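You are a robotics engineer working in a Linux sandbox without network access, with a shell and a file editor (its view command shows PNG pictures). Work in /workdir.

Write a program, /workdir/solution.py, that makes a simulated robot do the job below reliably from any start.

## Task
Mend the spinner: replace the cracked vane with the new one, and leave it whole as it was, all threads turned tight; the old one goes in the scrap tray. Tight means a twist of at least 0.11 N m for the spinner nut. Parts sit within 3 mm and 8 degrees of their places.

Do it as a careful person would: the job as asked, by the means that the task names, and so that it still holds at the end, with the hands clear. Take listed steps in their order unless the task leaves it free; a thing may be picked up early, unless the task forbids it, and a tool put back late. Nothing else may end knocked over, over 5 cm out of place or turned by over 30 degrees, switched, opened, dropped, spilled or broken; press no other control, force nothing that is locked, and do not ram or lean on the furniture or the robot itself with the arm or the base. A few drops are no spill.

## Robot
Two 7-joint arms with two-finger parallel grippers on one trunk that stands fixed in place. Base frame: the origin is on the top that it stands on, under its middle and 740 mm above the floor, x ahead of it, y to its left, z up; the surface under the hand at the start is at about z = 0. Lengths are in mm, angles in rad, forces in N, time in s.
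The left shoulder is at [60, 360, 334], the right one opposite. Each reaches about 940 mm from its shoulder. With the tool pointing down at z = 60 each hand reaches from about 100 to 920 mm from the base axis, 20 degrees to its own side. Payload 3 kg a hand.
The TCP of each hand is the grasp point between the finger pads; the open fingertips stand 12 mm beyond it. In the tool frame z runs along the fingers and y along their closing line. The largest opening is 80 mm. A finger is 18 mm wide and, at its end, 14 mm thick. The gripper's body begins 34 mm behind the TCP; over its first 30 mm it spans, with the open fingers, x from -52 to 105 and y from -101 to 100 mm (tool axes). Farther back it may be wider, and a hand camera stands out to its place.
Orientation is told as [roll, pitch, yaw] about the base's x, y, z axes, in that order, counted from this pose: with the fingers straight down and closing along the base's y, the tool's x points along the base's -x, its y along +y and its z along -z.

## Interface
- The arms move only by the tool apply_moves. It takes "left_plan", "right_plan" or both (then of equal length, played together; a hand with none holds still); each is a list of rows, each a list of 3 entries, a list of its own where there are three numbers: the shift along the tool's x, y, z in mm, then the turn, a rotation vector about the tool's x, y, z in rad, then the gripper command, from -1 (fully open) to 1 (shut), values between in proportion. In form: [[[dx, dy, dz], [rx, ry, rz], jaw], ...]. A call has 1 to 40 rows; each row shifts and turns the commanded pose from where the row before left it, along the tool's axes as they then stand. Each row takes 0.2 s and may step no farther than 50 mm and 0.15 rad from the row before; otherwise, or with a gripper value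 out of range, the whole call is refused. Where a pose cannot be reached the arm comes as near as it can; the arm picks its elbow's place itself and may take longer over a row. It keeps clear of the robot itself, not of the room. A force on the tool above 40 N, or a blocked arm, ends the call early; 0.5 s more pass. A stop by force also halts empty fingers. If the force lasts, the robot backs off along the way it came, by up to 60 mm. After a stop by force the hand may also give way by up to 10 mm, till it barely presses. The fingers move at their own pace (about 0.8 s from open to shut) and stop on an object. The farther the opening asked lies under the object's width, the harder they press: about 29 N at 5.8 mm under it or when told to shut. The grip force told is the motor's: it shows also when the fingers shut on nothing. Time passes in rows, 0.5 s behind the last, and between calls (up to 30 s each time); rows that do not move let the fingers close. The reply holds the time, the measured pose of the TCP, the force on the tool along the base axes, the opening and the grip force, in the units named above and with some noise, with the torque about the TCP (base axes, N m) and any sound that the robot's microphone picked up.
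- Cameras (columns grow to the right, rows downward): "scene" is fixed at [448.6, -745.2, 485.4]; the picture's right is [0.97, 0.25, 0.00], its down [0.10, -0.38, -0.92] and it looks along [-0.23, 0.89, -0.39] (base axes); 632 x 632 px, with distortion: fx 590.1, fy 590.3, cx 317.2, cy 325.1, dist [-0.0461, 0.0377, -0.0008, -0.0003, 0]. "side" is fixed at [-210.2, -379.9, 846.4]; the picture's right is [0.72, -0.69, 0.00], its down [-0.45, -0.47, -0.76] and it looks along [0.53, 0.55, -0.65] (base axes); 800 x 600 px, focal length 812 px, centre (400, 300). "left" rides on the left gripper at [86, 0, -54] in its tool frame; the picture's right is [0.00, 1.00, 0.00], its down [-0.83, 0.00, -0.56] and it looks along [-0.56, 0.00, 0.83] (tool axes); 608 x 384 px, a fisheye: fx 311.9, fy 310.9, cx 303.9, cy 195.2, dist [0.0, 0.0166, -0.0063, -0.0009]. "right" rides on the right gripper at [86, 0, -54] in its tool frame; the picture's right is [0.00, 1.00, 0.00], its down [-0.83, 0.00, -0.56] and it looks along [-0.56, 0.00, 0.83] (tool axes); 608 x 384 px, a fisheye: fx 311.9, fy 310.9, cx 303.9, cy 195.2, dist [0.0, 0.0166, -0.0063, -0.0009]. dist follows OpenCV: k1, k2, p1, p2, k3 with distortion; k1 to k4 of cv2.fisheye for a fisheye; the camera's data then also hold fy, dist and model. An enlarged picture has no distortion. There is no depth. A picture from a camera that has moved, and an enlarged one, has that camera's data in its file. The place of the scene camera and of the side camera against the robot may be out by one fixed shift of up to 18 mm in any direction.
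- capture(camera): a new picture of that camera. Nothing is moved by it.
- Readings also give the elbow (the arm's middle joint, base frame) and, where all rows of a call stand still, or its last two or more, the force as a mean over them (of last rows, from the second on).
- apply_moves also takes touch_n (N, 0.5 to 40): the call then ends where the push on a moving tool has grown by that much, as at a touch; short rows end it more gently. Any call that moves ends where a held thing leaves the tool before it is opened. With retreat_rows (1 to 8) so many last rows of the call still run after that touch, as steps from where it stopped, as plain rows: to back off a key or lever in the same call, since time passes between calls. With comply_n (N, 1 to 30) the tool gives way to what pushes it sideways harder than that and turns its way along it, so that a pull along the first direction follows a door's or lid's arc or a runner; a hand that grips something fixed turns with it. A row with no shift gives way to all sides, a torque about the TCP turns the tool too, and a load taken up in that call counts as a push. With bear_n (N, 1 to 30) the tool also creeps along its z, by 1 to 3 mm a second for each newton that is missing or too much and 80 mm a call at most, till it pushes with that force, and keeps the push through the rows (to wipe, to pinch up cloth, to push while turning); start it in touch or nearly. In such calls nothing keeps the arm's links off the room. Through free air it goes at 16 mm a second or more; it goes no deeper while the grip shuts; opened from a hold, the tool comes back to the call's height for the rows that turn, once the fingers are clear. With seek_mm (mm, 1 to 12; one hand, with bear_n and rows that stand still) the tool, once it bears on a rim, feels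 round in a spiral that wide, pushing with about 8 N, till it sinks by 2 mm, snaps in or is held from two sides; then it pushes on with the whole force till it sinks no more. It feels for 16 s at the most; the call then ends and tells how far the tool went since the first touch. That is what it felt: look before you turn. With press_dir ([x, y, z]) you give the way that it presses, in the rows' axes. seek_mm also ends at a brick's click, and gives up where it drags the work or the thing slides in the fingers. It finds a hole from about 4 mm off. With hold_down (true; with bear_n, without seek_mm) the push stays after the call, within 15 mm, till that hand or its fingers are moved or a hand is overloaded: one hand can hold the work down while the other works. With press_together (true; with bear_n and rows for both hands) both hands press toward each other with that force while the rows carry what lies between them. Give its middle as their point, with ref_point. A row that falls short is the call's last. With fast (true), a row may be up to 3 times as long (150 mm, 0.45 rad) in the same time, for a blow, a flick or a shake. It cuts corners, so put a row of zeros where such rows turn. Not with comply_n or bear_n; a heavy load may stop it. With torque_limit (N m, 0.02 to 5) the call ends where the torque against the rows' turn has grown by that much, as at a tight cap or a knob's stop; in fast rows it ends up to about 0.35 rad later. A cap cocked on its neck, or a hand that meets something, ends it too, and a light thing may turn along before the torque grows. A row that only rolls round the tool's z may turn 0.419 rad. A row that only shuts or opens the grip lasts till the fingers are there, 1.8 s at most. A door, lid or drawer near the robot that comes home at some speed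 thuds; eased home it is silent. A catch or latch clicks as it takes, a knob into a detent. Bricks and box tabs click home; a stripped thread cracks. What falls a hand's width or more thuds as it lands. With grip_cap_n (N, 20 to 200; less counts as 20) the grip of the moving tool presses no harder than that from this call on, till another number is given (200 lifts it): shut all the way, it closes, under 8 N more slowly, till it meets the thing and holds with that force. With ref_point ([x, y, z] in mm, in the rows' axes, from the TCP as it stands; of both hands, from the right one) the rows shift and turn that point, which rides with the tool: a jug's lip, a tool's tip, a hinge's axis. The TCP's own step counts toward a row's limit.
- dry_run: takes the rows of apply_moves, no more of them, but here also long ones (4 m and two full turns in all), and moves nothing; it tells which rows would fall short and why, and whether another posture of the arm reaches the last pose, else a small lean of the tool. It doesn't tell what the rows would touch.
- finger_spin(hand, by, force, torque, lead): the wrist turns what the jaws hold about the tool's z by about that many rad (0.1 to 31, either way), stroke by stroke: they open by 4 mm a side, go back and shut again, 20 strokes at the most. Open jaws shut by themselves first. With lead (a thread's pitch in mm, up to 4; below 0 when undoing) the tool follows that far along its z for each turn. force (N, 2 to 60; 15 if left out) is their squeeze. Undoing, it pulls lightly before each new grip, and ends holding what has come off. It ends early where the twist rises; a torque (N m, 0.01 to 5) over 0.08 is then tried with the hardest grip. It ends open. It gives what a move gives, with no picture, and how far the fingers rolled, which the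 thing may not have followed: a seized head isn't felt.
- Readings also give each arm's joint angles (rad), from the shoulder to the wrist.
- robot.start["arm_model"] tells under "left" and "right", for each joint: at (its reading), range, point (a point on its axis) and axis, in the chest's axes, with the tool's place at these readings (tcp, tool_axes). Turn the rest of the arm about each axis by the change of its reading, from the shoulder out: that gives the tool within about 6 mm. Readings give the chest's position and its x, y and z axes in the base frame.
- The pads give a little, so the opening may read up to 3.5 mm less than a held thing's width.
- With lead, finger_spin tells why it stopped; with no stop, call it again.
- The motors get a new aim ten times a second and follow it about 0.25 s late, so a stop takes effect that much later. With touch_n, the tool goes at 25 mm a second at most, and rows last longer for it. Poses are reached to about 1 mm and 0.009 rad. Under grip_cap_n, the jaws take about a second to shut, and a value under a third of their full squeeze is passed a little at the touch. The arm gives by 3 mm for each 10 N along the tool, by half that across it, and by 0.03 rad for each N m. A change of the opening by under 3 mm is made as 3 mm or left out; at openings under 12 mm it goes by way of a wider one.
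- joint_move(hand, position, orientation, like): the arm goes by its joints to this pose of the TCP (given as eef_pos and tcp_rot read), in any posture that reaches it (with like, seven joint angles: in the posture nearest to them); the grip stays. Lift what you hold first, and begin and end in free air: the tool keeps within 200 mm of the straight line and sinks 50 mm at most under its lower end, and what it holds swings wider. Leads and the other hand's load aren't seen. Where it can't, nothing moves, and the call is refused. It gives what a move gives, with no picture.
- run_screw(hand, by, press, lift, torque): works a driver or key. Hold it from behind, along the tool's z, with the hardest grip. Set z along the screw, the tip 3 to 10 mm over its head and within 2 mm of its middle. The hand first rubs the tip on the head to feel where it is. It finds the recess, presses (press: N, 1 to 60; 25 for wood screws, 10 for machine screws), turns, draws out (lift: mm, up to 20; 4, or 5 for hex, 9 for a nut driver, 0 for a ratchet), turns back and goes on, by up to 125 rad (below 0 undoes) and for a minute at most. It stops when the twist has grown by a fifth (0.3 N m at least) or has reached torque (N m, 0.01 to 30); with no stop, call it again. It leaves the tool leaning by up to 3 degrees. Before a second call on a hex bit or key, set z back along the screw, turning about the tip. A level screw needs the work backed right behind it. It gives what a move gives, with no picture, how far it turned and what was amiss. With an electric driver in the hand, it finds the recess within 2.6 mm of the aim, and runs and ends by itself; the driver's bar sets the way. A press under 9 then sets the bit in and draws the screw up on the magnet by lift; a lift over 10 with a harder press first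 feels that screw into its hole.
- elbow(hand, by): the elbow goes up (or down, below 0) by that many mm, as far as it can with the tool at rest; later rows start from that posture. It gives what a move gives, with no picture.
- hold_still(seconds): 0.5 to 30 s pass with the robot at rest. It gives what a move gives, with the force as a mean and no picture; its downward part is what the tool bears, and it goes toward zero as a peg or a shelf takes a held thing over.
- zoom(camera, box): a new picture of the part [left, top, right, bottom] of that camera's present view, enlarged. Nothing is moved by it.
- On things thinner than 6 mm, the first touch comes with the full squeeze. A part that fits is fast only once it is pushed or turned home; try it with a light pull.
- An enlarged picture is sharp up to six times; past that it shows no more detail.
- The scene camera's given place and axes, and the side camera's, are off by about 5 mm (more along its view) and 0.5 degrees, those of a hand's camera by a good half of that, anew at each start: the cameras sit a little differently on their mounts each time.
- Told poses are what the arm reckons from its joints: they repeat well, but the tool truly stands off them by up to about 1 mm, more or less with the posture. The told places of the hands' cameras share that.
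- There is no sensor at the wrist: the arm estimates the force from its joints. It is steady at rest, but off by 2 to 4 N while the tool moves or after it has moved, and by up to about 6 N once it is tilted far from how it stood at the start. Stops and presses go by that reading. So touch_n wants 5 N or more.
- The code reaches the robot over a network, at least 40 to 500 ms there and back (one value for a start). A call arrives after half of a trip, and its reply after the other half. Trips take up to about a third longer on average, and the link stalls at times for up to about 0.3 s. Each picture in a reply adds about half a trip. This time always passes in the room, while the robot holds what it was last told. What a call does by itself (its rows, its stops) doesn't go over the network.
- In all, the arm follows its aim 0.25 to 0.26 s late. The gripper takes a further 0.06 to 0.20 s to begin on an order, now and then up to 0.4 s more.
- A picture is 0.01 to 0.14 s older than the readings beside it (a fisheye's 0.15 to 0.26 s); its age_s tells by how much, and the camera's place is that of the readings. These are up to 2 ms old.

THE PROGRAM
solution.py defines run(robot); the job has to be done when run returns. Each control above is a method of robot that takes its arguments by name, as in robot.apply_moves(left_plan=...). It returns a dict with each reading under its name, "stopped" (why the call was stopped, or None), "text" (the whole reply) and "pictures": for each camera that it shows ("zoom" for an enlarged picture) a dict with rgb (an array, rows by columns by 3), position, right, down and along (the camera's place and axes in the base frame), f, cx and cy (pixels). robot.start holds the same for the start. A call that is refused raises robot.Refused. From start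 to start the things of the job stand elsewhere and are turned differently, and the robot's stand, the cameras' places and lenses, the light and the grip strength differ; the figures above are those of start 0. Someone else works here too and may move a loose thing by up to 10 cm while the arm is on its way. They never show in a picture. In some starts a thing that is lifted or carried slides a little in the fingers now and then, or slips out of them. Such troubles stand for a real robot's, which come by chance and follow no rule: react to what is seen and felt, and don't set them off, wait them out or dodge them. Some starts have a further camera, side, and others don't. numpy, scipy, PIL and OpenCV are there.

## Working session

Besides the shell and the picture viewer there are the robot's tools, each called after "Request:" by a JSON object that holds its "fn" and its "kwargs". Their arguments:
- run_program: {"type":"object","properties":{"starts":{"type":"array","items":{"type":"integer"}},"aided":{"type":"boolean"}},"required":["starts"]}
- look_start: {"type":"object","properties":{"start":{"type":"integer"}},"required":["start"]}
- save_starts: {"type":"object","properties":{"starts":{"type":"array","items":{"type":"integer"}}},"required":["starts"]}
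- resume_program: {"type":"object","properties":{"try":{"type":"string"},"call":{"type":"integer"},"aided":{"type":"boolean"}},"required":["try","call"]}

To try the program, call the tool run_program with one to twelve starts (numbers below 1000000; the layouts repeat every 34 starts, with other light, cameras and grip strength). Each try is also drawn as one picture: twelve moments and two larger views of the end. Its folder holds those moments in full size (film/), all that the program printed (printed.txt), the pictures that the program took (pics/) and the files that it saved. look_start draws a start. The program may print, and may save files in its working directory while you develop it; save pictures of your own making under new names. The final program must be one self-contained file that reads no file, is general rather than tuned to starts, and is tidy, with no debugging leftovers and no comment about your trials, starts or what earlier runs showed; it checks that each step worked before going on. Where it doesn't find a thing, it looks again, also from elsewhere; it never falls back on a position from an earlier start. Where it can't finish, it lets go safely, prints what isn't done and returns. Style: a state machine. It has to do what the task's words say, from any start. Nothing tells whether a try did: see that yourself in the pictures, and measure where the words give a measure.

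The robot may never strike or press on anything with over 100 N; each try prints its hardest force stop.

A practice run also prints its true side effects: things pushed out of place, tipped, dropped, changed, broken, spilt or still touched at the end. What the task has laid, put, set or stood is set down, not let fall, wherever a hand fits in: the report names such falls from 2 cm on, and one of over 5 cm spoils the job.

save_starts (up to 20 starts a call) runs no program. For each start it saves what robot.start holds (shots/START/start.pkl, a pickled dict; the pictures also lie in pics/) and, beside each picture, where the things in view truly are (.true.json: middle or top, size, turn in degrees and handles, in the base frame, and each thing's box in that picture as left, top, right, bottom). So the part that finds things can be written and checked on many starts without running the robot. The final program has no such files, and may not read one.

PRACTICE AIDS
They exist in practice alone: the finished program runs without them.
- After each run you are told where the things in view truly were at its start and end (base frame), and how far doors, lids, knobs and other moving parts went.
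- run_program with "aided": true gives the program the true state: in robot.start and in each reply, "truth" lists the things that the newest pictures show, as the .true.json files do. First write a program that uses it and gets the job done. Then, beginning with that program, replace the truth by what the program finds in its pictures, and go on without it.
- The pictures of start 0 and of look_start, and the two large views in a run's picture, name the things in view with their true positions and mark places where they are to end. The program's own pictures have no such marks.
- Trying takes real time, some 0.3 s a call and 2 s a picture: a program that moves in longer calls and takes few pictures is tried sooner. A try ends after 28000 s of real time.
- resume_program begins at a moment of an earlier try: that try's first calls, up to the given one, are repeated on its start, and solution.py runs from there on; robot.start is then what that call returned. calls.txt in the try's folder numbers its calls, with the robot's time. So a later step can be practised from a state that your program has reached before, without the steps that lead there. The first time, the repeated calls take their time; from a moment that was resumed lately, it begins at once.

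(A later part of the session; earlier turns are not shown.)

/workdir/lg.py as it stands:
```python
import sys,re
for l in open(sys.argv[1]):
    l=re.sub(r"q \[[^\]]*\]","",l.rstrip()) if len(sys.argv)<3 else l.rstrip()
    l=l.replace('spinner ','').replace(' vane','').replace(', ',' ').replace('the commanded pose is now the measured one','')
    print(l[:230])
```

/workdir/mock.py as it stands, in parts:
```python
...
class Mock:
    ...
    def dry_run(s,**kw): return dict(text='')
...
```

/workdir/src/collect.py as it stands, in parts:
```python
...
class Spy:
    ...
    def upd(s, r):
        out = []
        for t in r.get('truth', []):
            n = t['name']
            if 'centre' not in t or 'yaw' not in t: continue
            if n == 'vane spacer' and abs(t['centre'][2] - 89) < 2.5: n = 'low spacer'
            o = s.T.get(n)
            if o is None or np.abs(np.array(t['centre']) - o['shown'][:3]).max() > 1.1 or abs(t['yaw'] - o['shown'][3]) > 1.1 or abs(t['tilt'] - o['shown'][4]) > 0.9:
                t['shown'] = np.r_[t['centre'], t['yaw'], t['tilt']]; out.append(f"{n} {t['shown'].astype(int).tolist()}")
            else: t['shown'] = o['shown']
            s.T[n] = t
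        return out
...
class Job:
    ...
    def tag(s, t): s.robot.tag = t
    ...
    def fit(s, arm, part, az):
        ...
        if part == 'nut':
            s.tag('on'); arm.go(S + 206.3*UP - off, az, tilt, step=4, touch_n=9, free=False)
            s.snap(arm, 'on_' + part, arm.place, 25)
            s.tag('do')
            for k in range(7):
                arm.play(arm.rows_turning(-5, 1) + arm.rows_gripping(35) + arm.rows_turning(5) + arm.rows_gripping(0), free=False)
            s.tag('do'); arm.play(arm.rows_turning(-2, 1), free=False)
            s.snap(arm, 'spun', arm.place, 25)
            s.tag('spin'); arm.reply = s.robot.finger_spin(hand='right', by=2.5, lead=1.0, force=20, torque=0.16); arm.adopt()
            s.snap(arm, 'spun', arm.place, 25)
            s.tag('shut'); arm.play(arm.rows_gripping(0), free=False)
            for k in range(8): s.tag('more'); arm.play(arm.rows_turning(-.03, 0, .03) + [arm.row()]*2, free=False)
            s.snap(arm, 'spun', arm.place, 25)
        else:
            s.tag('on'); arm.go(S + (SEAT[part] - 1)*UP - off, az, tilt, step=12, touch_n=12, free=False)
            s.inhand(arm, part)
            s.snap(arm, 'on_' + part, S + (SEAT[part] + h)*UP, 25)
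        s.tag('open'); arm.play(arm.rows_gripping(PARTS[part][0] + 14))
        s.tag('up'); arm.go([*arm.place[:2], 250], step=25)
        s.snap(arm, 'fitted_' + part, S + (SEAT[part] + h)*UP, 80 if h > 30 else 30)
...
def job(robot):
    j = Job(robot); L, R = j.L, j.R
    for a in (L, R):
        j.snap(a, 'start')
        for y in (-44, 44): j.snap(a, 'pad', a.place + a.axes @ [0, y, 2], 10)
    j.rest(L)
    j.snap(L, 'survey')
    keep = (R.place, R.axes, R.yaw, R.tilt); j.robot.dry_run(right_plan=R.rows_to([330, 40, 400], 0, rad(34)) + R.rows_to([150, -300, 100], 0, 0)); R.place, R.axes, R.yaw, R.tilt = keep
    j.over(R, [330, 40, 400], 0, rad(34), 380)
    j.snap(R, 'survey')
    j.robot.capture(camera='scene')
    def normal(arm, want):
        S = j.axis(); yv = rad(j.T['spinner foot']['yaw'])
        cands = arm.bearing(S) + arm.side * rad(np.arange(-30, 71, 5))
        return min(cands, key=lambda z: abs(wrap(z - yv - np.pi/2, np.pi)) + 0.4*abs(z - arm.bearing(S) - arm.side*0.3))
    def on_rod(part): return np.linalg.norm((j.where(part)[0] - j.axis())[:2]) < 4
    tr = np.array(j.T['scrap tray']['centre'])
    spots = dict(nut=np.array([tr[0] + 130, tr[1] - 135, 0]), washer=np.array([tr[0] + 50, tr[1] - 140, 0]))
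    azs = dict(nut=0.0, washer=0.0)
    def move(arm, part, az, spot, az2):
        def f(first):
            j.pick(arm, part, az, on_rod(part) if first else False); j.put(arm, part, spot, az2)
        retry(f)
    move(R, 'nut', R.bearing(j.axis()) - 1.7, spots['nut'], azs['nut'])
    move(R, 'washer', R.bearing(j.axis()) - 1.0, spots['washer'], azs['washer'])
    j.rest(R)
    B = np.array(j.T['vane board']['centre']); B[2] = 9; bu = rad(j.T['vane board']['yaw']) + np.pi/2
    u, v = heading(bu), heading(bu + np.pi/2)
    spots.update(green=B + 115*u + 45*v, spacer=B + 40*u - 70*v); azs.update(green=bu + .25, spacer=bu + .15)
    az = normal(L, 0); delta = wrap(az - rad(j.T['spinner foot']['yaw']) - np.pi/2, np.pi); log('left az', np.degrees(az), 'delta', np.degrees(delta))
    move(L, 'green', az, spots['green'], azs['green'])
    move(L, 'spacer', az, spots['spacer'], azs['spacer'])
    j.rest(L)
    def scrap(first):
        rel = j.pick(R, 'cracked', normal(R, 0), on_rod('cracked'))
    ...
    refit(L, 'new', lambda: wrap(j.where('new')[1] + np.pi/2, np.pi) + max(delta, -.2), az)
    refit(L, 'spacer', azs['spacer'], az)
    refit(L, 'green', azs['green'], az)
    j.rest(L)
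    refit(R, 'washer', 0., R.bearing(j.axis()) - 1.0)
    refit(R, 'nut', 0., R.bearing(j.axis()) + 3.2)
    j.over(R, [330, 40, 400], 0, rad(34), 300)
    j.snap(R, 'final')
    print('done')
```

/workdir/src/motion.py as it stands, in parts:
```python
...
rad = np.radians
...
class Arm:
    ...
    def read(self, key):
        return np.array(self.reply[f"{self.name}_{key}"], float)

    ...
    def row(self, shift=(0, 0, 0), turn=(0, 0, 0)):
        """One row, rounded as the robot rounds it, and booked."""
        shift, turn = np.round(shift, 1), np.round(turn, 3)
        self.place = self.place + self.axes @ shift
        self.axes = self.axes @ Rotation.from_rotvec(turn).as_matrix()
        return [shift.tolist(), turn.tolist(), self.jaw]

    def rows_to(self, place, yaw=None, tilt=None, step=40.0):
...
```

```bash
cd /workdir && python3 lg.py runs/010_start2/log.txt q| tail -8; echo; python3 lg.py runs/010_start19/log.txt | grep -A16 "down new" | cut -c1-200;  python3 lg.py runs/010_start19/log.txt | grep -B1 "foot \[" | cut -c1-150; echo; python3 lg.py runs/010_start17/log.txt | grep -m1 -A14 "down green" | cut -c1-200; grep dry runs/010_start0/log.txt | cut -c1-900
```

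```text
      in hand green [ -1.6   0.4 -40.8] tilt 1 relyaw -87
      >> spacer [240 87 143 -105 0]
#157 250.6 l open [241.4 86.2 190.7] [0.003 0.785 -0.3] F [-2.7 2.5 2.7] M 0.05 o 35.0 0.1 q [0.4 0.0 0.4 2.5 0.3 1.4 0.3]
      >> green [240 87 170 -105 0]
#158 251.8 l up [241.0 86.3 249.9] [-0.003 0.787 -0.314] F [-3.5 1.2 1.2] M 0.12 o 35.0 0.0 q [0.4 -0.1 0.4 2.4 0.4 1.6 0.3]
#160 255.2 l rest [399.2 400.4 399.1] [0.003 0.522 0.005] F [-2.8 0.2 2.7] M 0.1 o 35.0 0.0 q [0.0 -0.3 -0.1 2.2 -0.1 1.8 -0.1]
#161 259.0 r over [364.0 -316.1 77.0] [-0.002 0.005 0.0] F [-2.1 0.2 -0.4] M -0.01 o 41.6 0.1 q [-1.5 0.1 1.5 3.0 -0.7 0.2 0.6] ['stops so far: 1' "stopped in row 11 (right hand): the arm was blocked (arm near the robot's body); "
QUIT over failed stopped in row 11 (right hand): the arm was blocked (arm near the robot's body); 

#106 183.0 l down new [318.4 277.6 50.1] [-0.002 0.785 -0.047] F [0.6 -1.2 1.4] M 0.03 o 35.0 0.0 
#108 184.1 l shut [318.5 277.6 50.3] [-0.002 0.783 -0.047] F [0.7 -1.3 1.8] M 0.03 o 21.3 25.9 
#109 185.9 l lift [318.2 277.7 80.1] [0.0 0.785 -0.047] F [-0.6 0.7 -2.6] M -0.1 o 21.3 26.1 
      >> new [315 277 59 -89 0]
      in hand new [ -3.2  -0.8 -41.1] tilt 0 relyaw -86
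#111 189.4 l over [341.5 3.1 273.0] [0.002 0.784 0.255] F [-0.2 0.8 1.0] M 0.07 o 21.3 26.6 
      >> new [338 2 252 -72 0]
      in hand new [ -3.7  -0.2 -41. ] tilt 0 relyaw -86
#115 191.1 l align [313.8 -4.2 263.3] [0.002 0.782 0.257] F [1.0 0.0 -0.2] M -0.09 o 21.3 25.8 
      >> new [311 -5 242 -72 0]
#117 197.2 l on [314.1 -3.7 137.3] [0.002 0.784 0.255] F [-0.8 0.6 2.0] M 0.16 o 20.5 25.9  ["stopped in row 11 (left hand): the force on the tool changed by as much as was asked; the commanded pose n
      >> new [310 -5 116 -63 0]
      in hand new [ -4.3  -0.2 -41.3] tilt 0 relyaw -78
#119 198.3 l open [314.1 -3.7 137.3] [0.002 0.784 0.255] F [-0.8 0.2 1.1] M 0.16 o 34.6 0.1 
#120 199.9 l up [313.2 -3.6 250.1] [0.002 0.78 0.256] F [-0.8 -0.8 0.1] M -0.2 o 34.6 0.1 
#122 203.3 l over [357.5 206.5 73.9] [-0.005 0.792 0.14] F [-0.7 -0.1 -0.5] M -0.03 o 31.5 0.0 
#125 206.1 l down spacer [356.6 206.8 24.4] [-0.005 0.791 0.148] F [-0.1 0.5 0.3] M 0.13 o 31.5 0.0 
#19 14.6 r break [311.2 -5.3 214.0] [0.002 0.002 -0.51] F [0.6 -0.1 0.7] M 0.04 o 24.7 26.1 
      >> foot [312 -6 108 -78 0]; red [312 -6 62 -78 0]; low spacer [312 -6 89 -78 0]; spacer [312 -6 143 -78 0]; green [312 -6 170 -78 0]; thrust was
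#20 17.6 r undo [310.2 -5.5 215.0] [0.003 0.0 -2.018] F [2.0 -0.3 2.6] M 0.27 o 24.3 25.8 
      >> foot [311 -6 108 -75 0]; red [311 -6 62 -74 0]; low spacer [311 -6 89 -74 0]; spacer [310 -6 143 -74 0]; green [310 -6 170 -74 0]; thrust was
--
#24 44.5 r undo [310.6 -5.1 217.8] [0.0 0.005 -2.012] F [0.2 1.0 2.2] M 0.22 o 24.3 26.1 
      >> foot [311 -5 108 -73 0]; nut [310 -5 212 -81 0]
--
#206 351.8 r spin [311.6 -3.9 212.0] [0.0 0.002 1.677] F [0.1 0.3 2.5] M 0.08 o 39.5 0.1  ['fingers rolled: 0.855' 'strokes: 2' 'stopped: the twist at
      >> foot [312 -4 108 -75 0]; spacer [311 -4 143 -74 0]; thrust washer [311 -4 194 -81 0]; nut [312 -4 208 60 0]

#59 135.2 l down green [354.9 11.7 191.2] [0.002 0.786 0.351] F [1.2 0.0 3.9] M -0.13 o 35.3 0.2 
#61 137.4 l shut [354.9 11.8 190.1] [0.002 0.784 0.35] F [0.3 -0.4 3.1] M -0.12 o 20.7 27.2 
#62 141.5 l lift [354.9 12.4 271.5] [0.002 0.784 0.35] F [0.7 -0.7 2.7] M -0.28 o 20.7 27.1 
      >> green [353 12 251 -48 0]
      in hand green [ -1.9   0.3 -40.5] tilt 0 relyaw -68
#64 146.1 l over [423.2 319.8 84.6] [-0.002 0.789 0.304] F [1.0 -0.3 3.7] M -0.1 o 20.2 26.7 
      >> green [421 320 59 -54 1]
      in hand green [ -2.    0.8 -45.6] tilt 1 relyaw -71
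#67 149.5 l set [423.7 318.9 54.7] [0.0 0.791 0.304] F [0.4 0.9 7.3] M 0.03 o 20.2 27.0 
      >> green [421 319 29 -54 0]
#68 151.3 l open [423.9 318.9 54.7] [0.0 0.789 0.304] F [1.5 0.6 2.4] M 0.06 o 35.3 0.0 
#69 152.9 l up [423.2 319.2 100.2] [-0.002 0.782 0.303] F [0.4 0.0 -0.6] M -0.23 o 35.3 0.0 
#71 157.5 l over [353.3 11.2 248.5] [0.004 0.787 0.349] F [1.4 1.9 0.6] M 0.11 o 31.4 0.0 
#74 163.5 l down spacer [354.2 12.1 151.7] [0.003 0.785 0.349] F [1.6 -0.2 1.2] M -0.07 o 31.4 0.0 
#76 165.7 l shut [354.7 11.7 152.3] [0.003 0.785 0.349] F [1.8 -0.4 1.0] M -0.17 o 16.8 27.3 
#9 dry right right hand would fall short: row 15, 16, 17, 18 (row 15: joint 2, 4 at its end (1 is at the shoulder); short by 33.0 mm and 0.035 rad; no clear posture reaches the last pose from here) {'stopped': None, 'right hand would fall short': 'row 15, 16, 17, 18 (row 15: joint 2, 4 at its end (1 is at the shoulder); short by 33.0 mm and 0.035 rad; no clear posture reaches the last pose from here)'}
```

```bash
cd /workdir && ls runs/010_start0/*.pkl | xargs -n1 basename | sed 's/.pkl//' | tr '\n' ' '; cat > dsheet.py <<'E'
import sys,pickle,glob,cv2,numpy as np,os
out,cols,w=sys.argv[1],int(sys.argv[2]),int(sys.argv[3])
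ims=[]
for f in sys.argv[4:]:
    d=pickle.load(open(f,'rb')); im=np.ascontiguousarray(d['pic']['rgb'][:,:,::-1]); h=int(im.shape[0]*w/max(im.shape[:2])); ww=int(im.shape[1]*w/max(im.shape[:2]))
    im=cv2.resize(im,(ww,h),interpolation=cv2.INTER_AREA); cv2.putText(im,f.split('start')[1].replace('.pkl','')[:26],(3,14),0,.5,(0,0,255),1); ims.append(im)
rows=[]
for i in range(0,len(ims),cols):
    r=ims[i:i+cols]; H=max(x.shape[0] for x in r); row=np.zeros((H,w*cols,3),np.uint8)
    for k,x in enumerate(r): row[:x.shape[0],k*w:k*w+x.shape[1]]=x
    rows.append(row)
cv2.imwrite(out,np.vstack(rows))
E
python3 dsheet.py my/s1.png 5 320 $(ls runs/010_start9/d*.pkl | sed -n '7,36p')
```

```text
d000_start d001_pad d002_pad d003_start d004_pad d005_pad d006_survey d007_survey d008_full_nut d009_hover_nut d010_at_nut d011_undone d012_held_nut d013_full_carried_nut d014_carried_nut d015_put_nut d016_full_washer d017_hover_washer d018_at_washer d019_held_washer d020_full_carried_washer d021_carried_washer d022_put_washer d023_full_green d024_hover_green d025_at_green d026_held_green d027_full_carried_green d028_carried_green d029_put_green d030_full_spacer d031_hover_spacer d032_at_spacer d033_held_spacer d034_full_carried_spacer d035_carried_spacer d036_put_spacer d037_full_cracked d038_hover_cracked d039_at_cracked d040_held_cracked d041_full_carried_cracked d042_carried_cracked d043_put_cracked d044_full_new d045_hover_new d046_at_new d047_held_new d048_full_beside_new d049_beside_new d050_carried_new d051_aligned_new d052_on_new d053_fitted_new d054_full_spacer d055_hover_spacer d056_at_spacer d057_held_spacer d058_full_beside_spacer d059_beside_spacer d060_carried_spacer d061_aligned_spacer d062_on_spacer d063_fitted_spacer d064_full_green d065_hover_green d066_at_green d067_held_green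 d068_full_beside_green d069_beside_green d070_carried_green d071_aligned_green d072_on_green d073_fitted_green d074_full_washer d075_hover_washer d076_at_washer d077_held_washer d078_full_beside_washer d079_beside_washer d080_carried_washer d081_aligned_washer d082_on_washer d083_fitted_washer d084_full_nut d085_hover_nut d086_at_nut d087_held_nut d088_full_beside_nut d089_beside_nut d090_carried_nut d091_aligned_nut d092_on_nut d093_spun d094_spun d095_spun d096_fitted_nut d097_final 
```

View /workdir/my/s1.png

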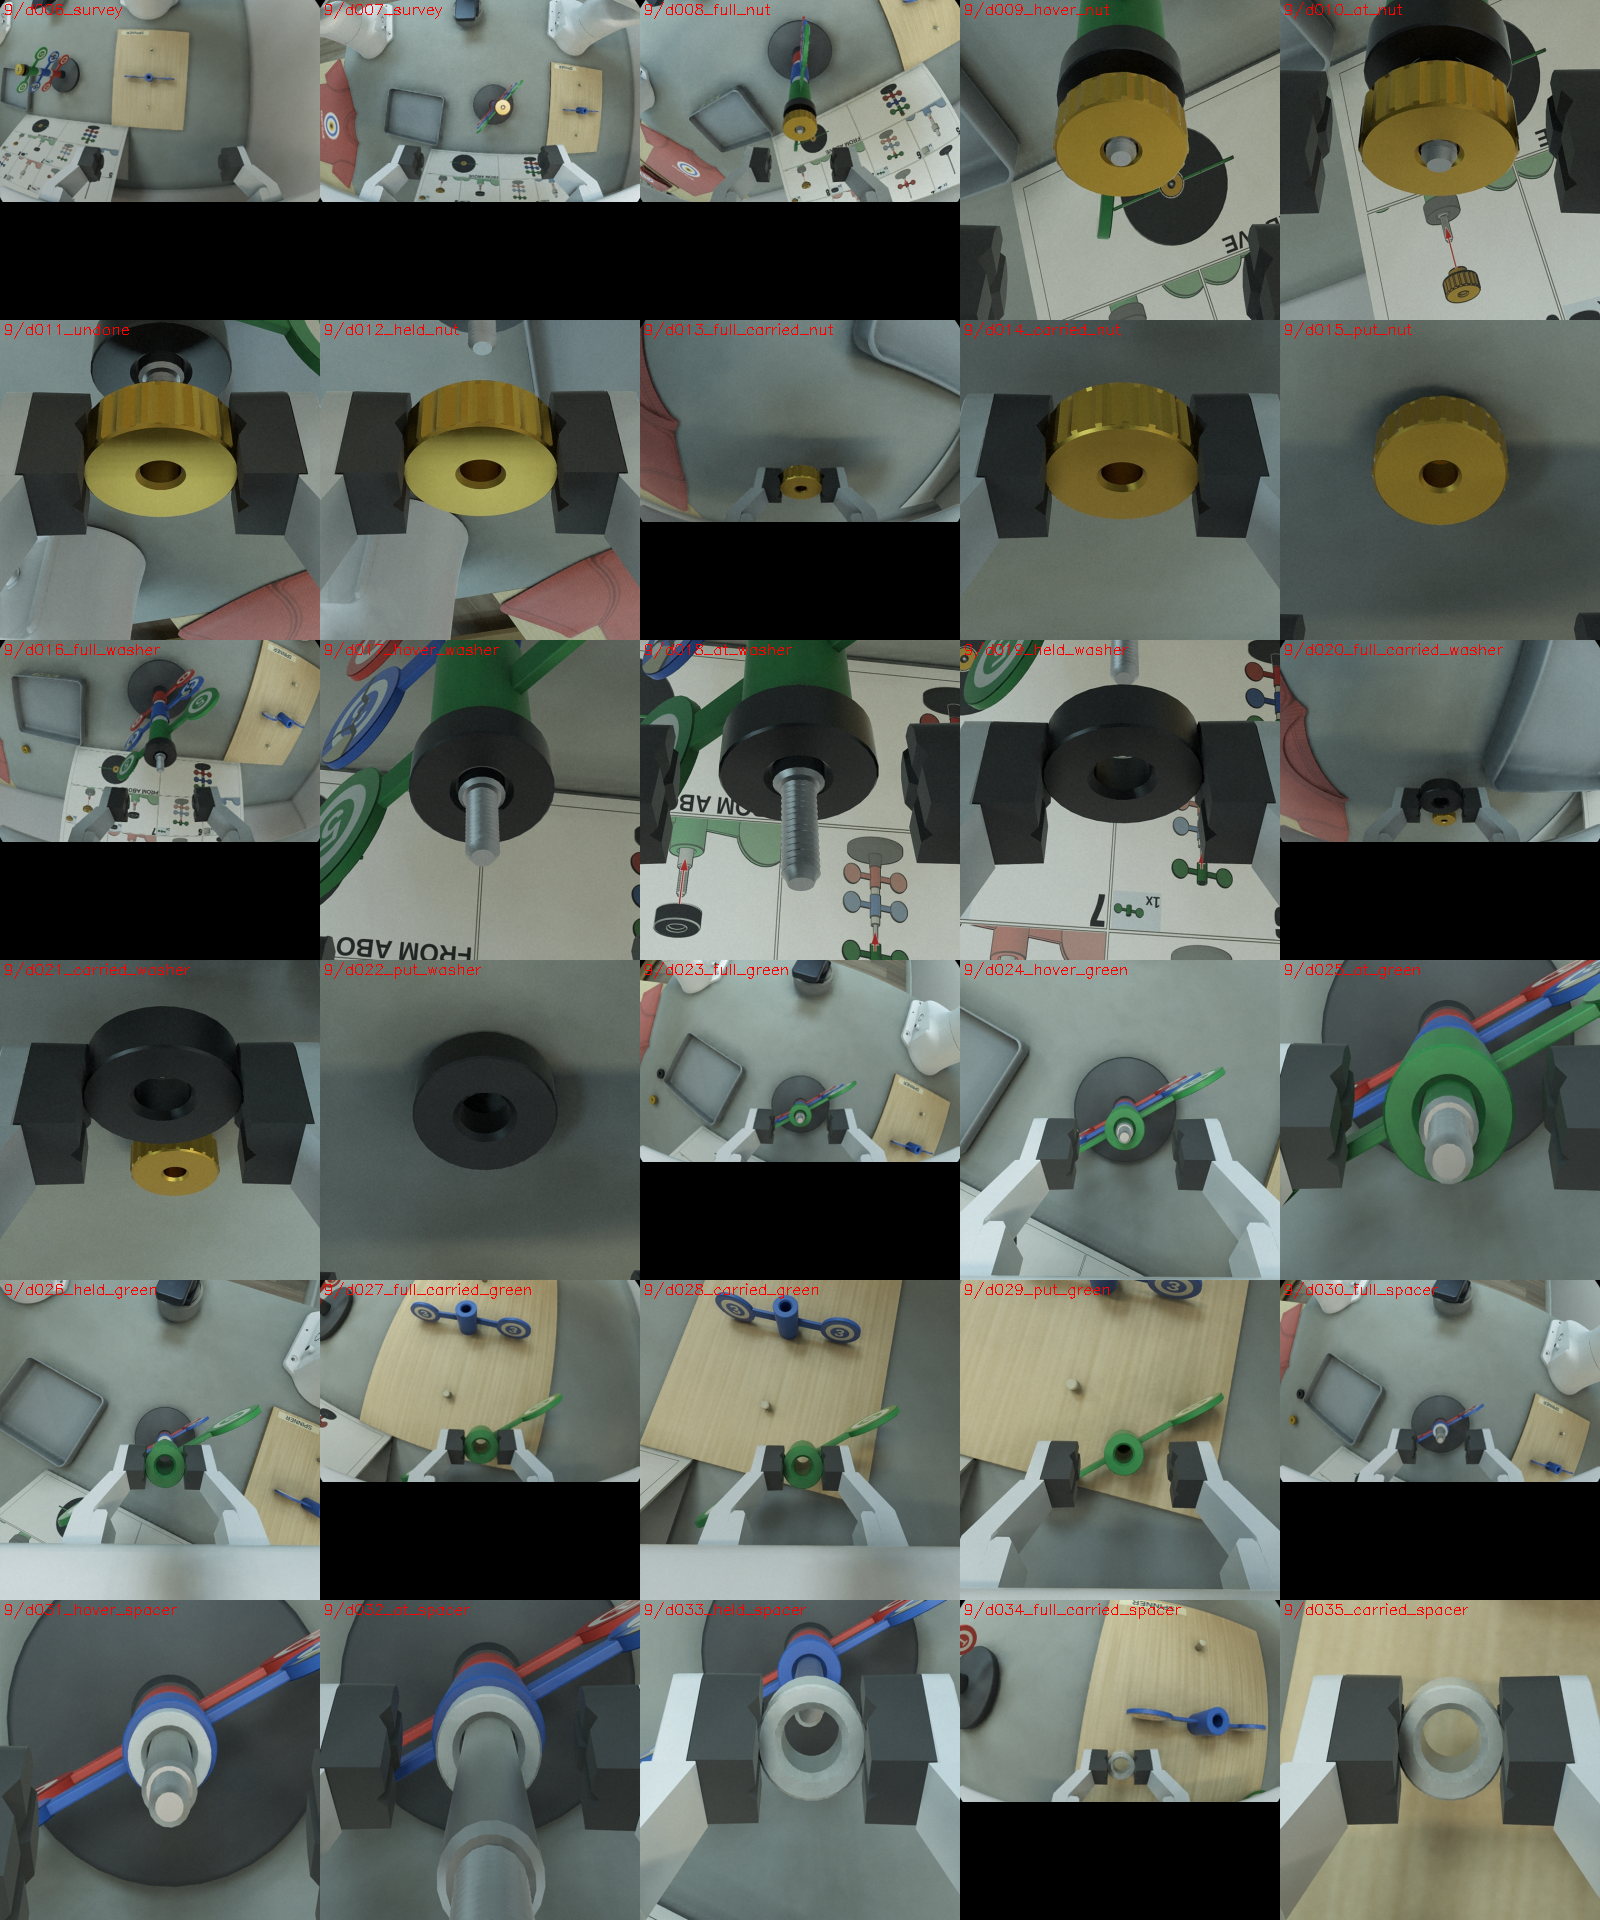

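```bash
cd /workdir && python3 dsheet.py my/s1.png 5 320 runs/010_start12/d0{38,40,42,43,45,47,49,50,51,52,53,55,59,61,63,65,69,73,75,79,80,81,83,85,89,91,92,94,96,97}*.pkl
```

```text
(no output)
```

View /workdir/my/s1.png

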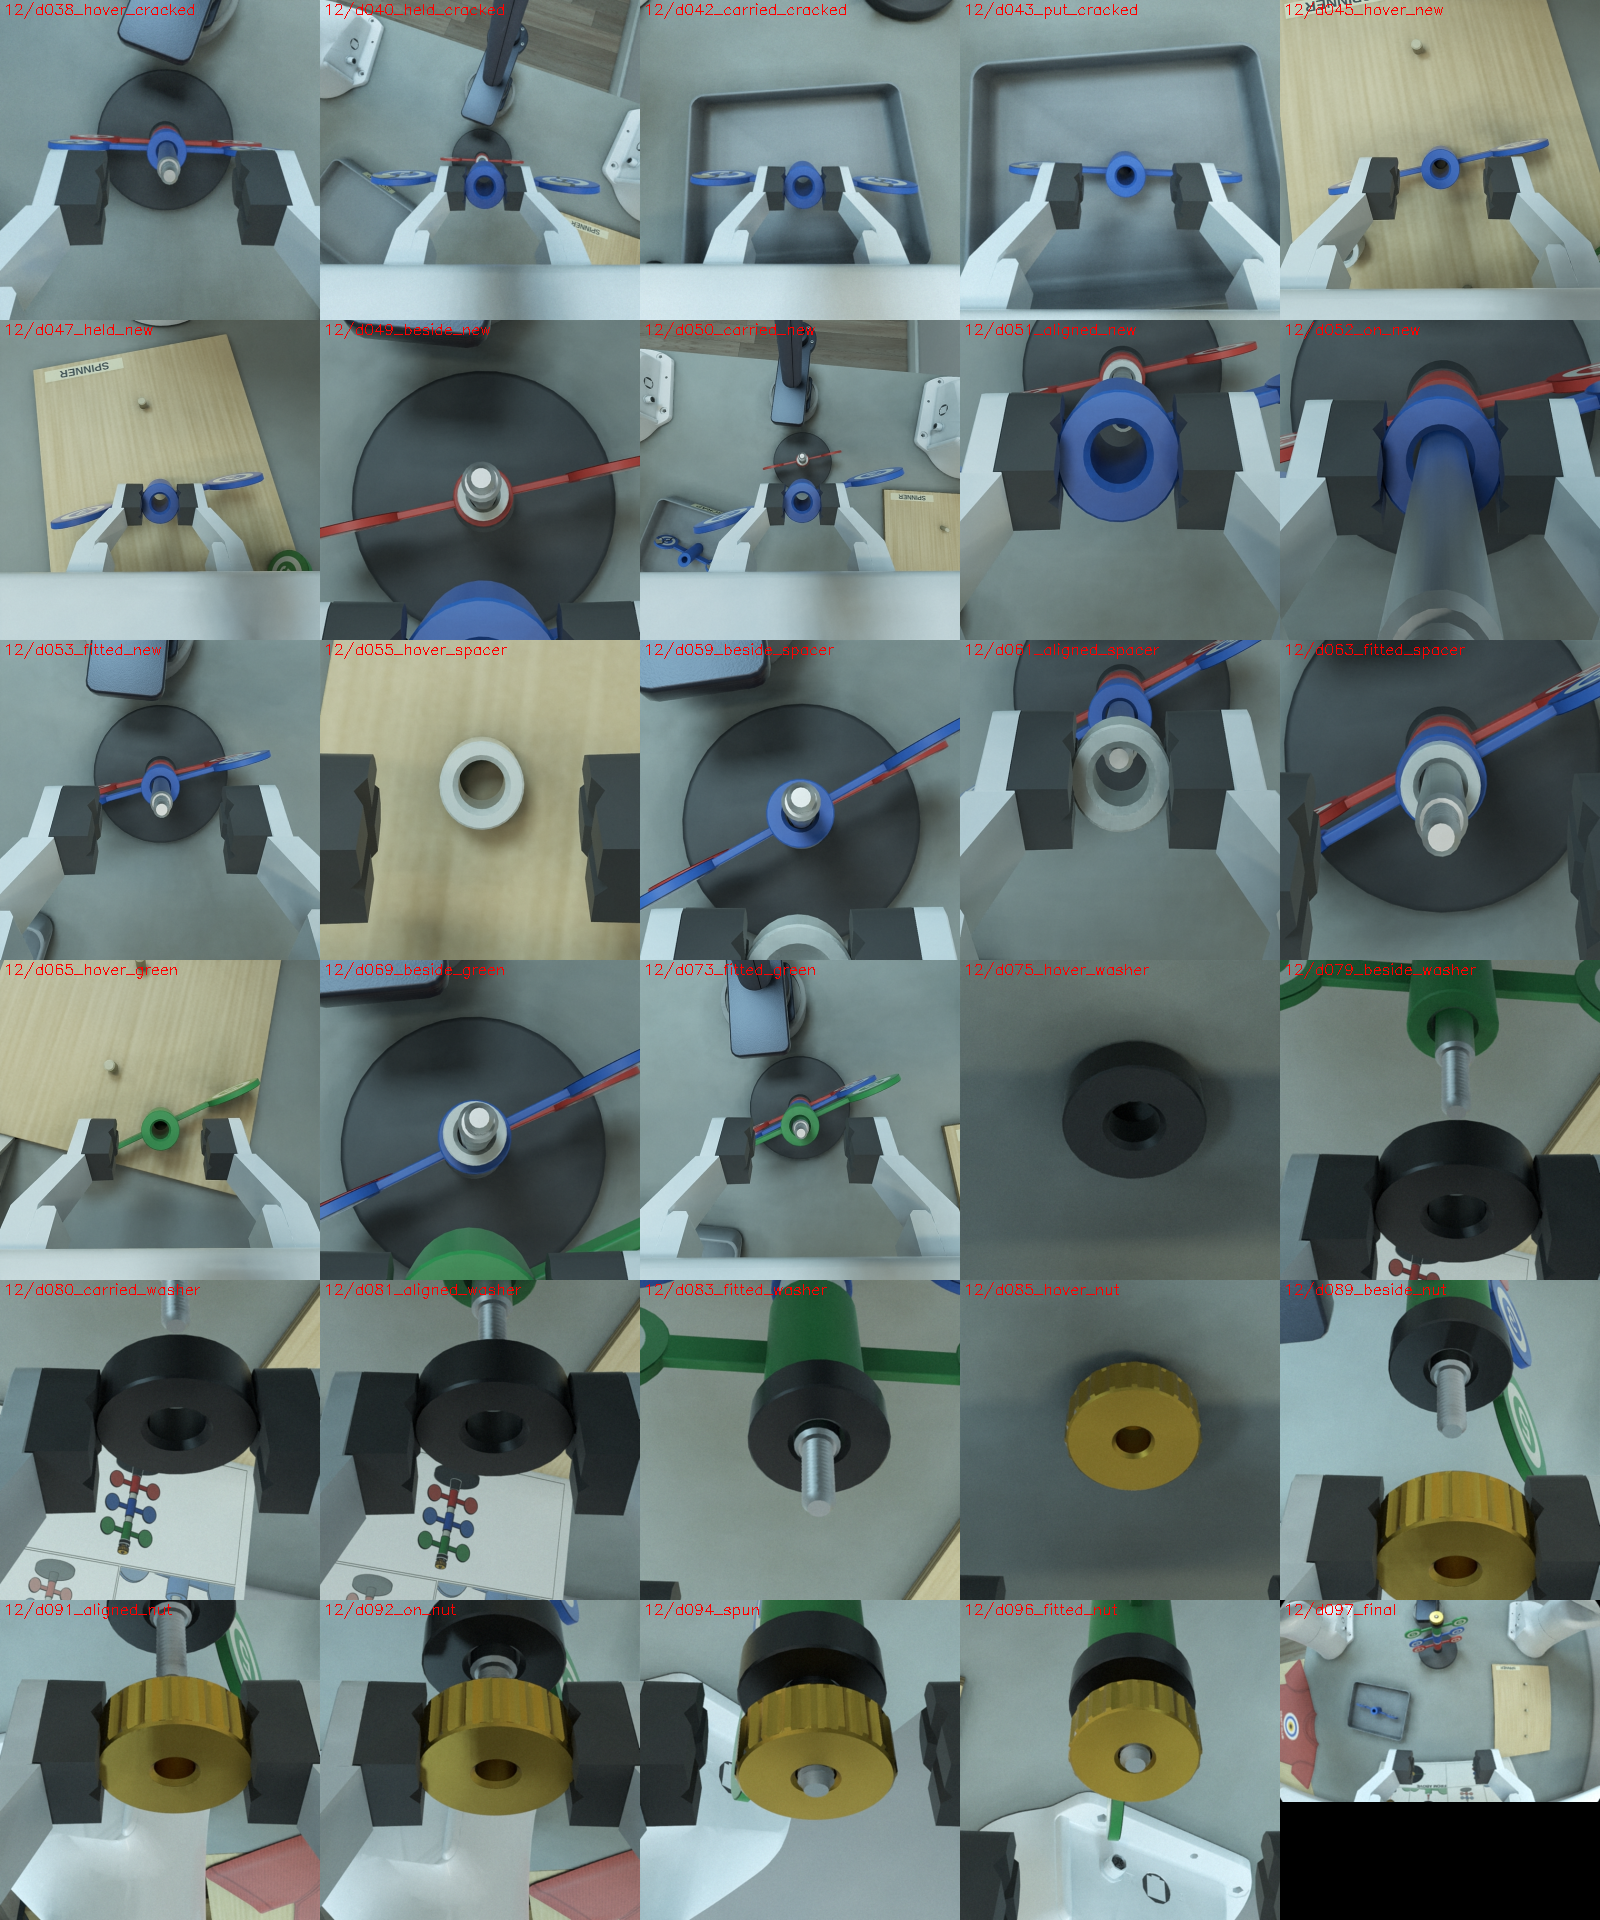

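```bash
cd /workdir && grep -h -o "stopped in row[^]]*" runs/010_*/log.txt | sed 's/row [0-9]*/row N/' | sort | uniq -c; python3 - <<'E'
s=open('src/collect.py').read()
s=s.replace("            if 'centre' not in t or","            if n == 'scrap': t = dict(t, centre=t['top'], tilt=0); n = 'scrap tray'\n            elif n == 'scrap tray': continue\n            if 'centre' not in t or")
s=s.replace("spots = dict(nut=np.array([tr[0] + 130, tr[1] - 135, 0]), washer=np.array([tr[0] + 50, tr[1] - 140, 0]))","spots = dict(nut=np.array([540, -345, 0.]), washer=np.array([485, -380, 0.]))")
s=s.replace("    keep = (R.place, R.axes, R.yaw, R.tilt); j.robot.dry_run(right_plan=R.rows_to([330, 40, 400], 0, rad(34)) + R.rows_to([150, -300, 100], 0, 0)); R.place, R.axes, R.yaw, R.tilt = keep","    keep = (R.place, R.axes, R.yaw, R.tilt); j.robot.dry_run(right_plan=R.rows_to([330, 40, 400], 0, rad(34))); R.place, R.axes, R.yaw, R.tilt = keep")
s=s.replace("bu = rad(j.T['vane board']['yaw']) + np.pi/2","bu = rad(j.T['vane board']['yaw']) + np.pi/2")
s=s.replace("torque=0.16)","torque=0.2)").replace("for k in range(8): s.tag('more')","for k in range(5): s.tag('more')")
s=s.replace("    print('done')","")
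open('src/collect.py','w').write(s)
E
cat src/motion.py src/collect.py > solution.py && python3 mock.py 1 3
```

```text
      5 stopped in row N (left hand): the force on the tool changed by as much as was asked; the commanded pose now lies on the row's line, as far along as the tool got"
      1 stopped in row N (right hand): the arm was blocked (arm near the robot's body); the commanded pose is now the measured one
      1 stopped in row N (right hand): the arm was blocked (arm near the robot's body); the commanded pose is now the measured one"
     13 stopped in row N (right hand): the force on the tool changed by as much as was asked; the commanded pose now lies on the row's line, as far along as the tool got"
1 282.99999999999415
3 275.1999999999946
```

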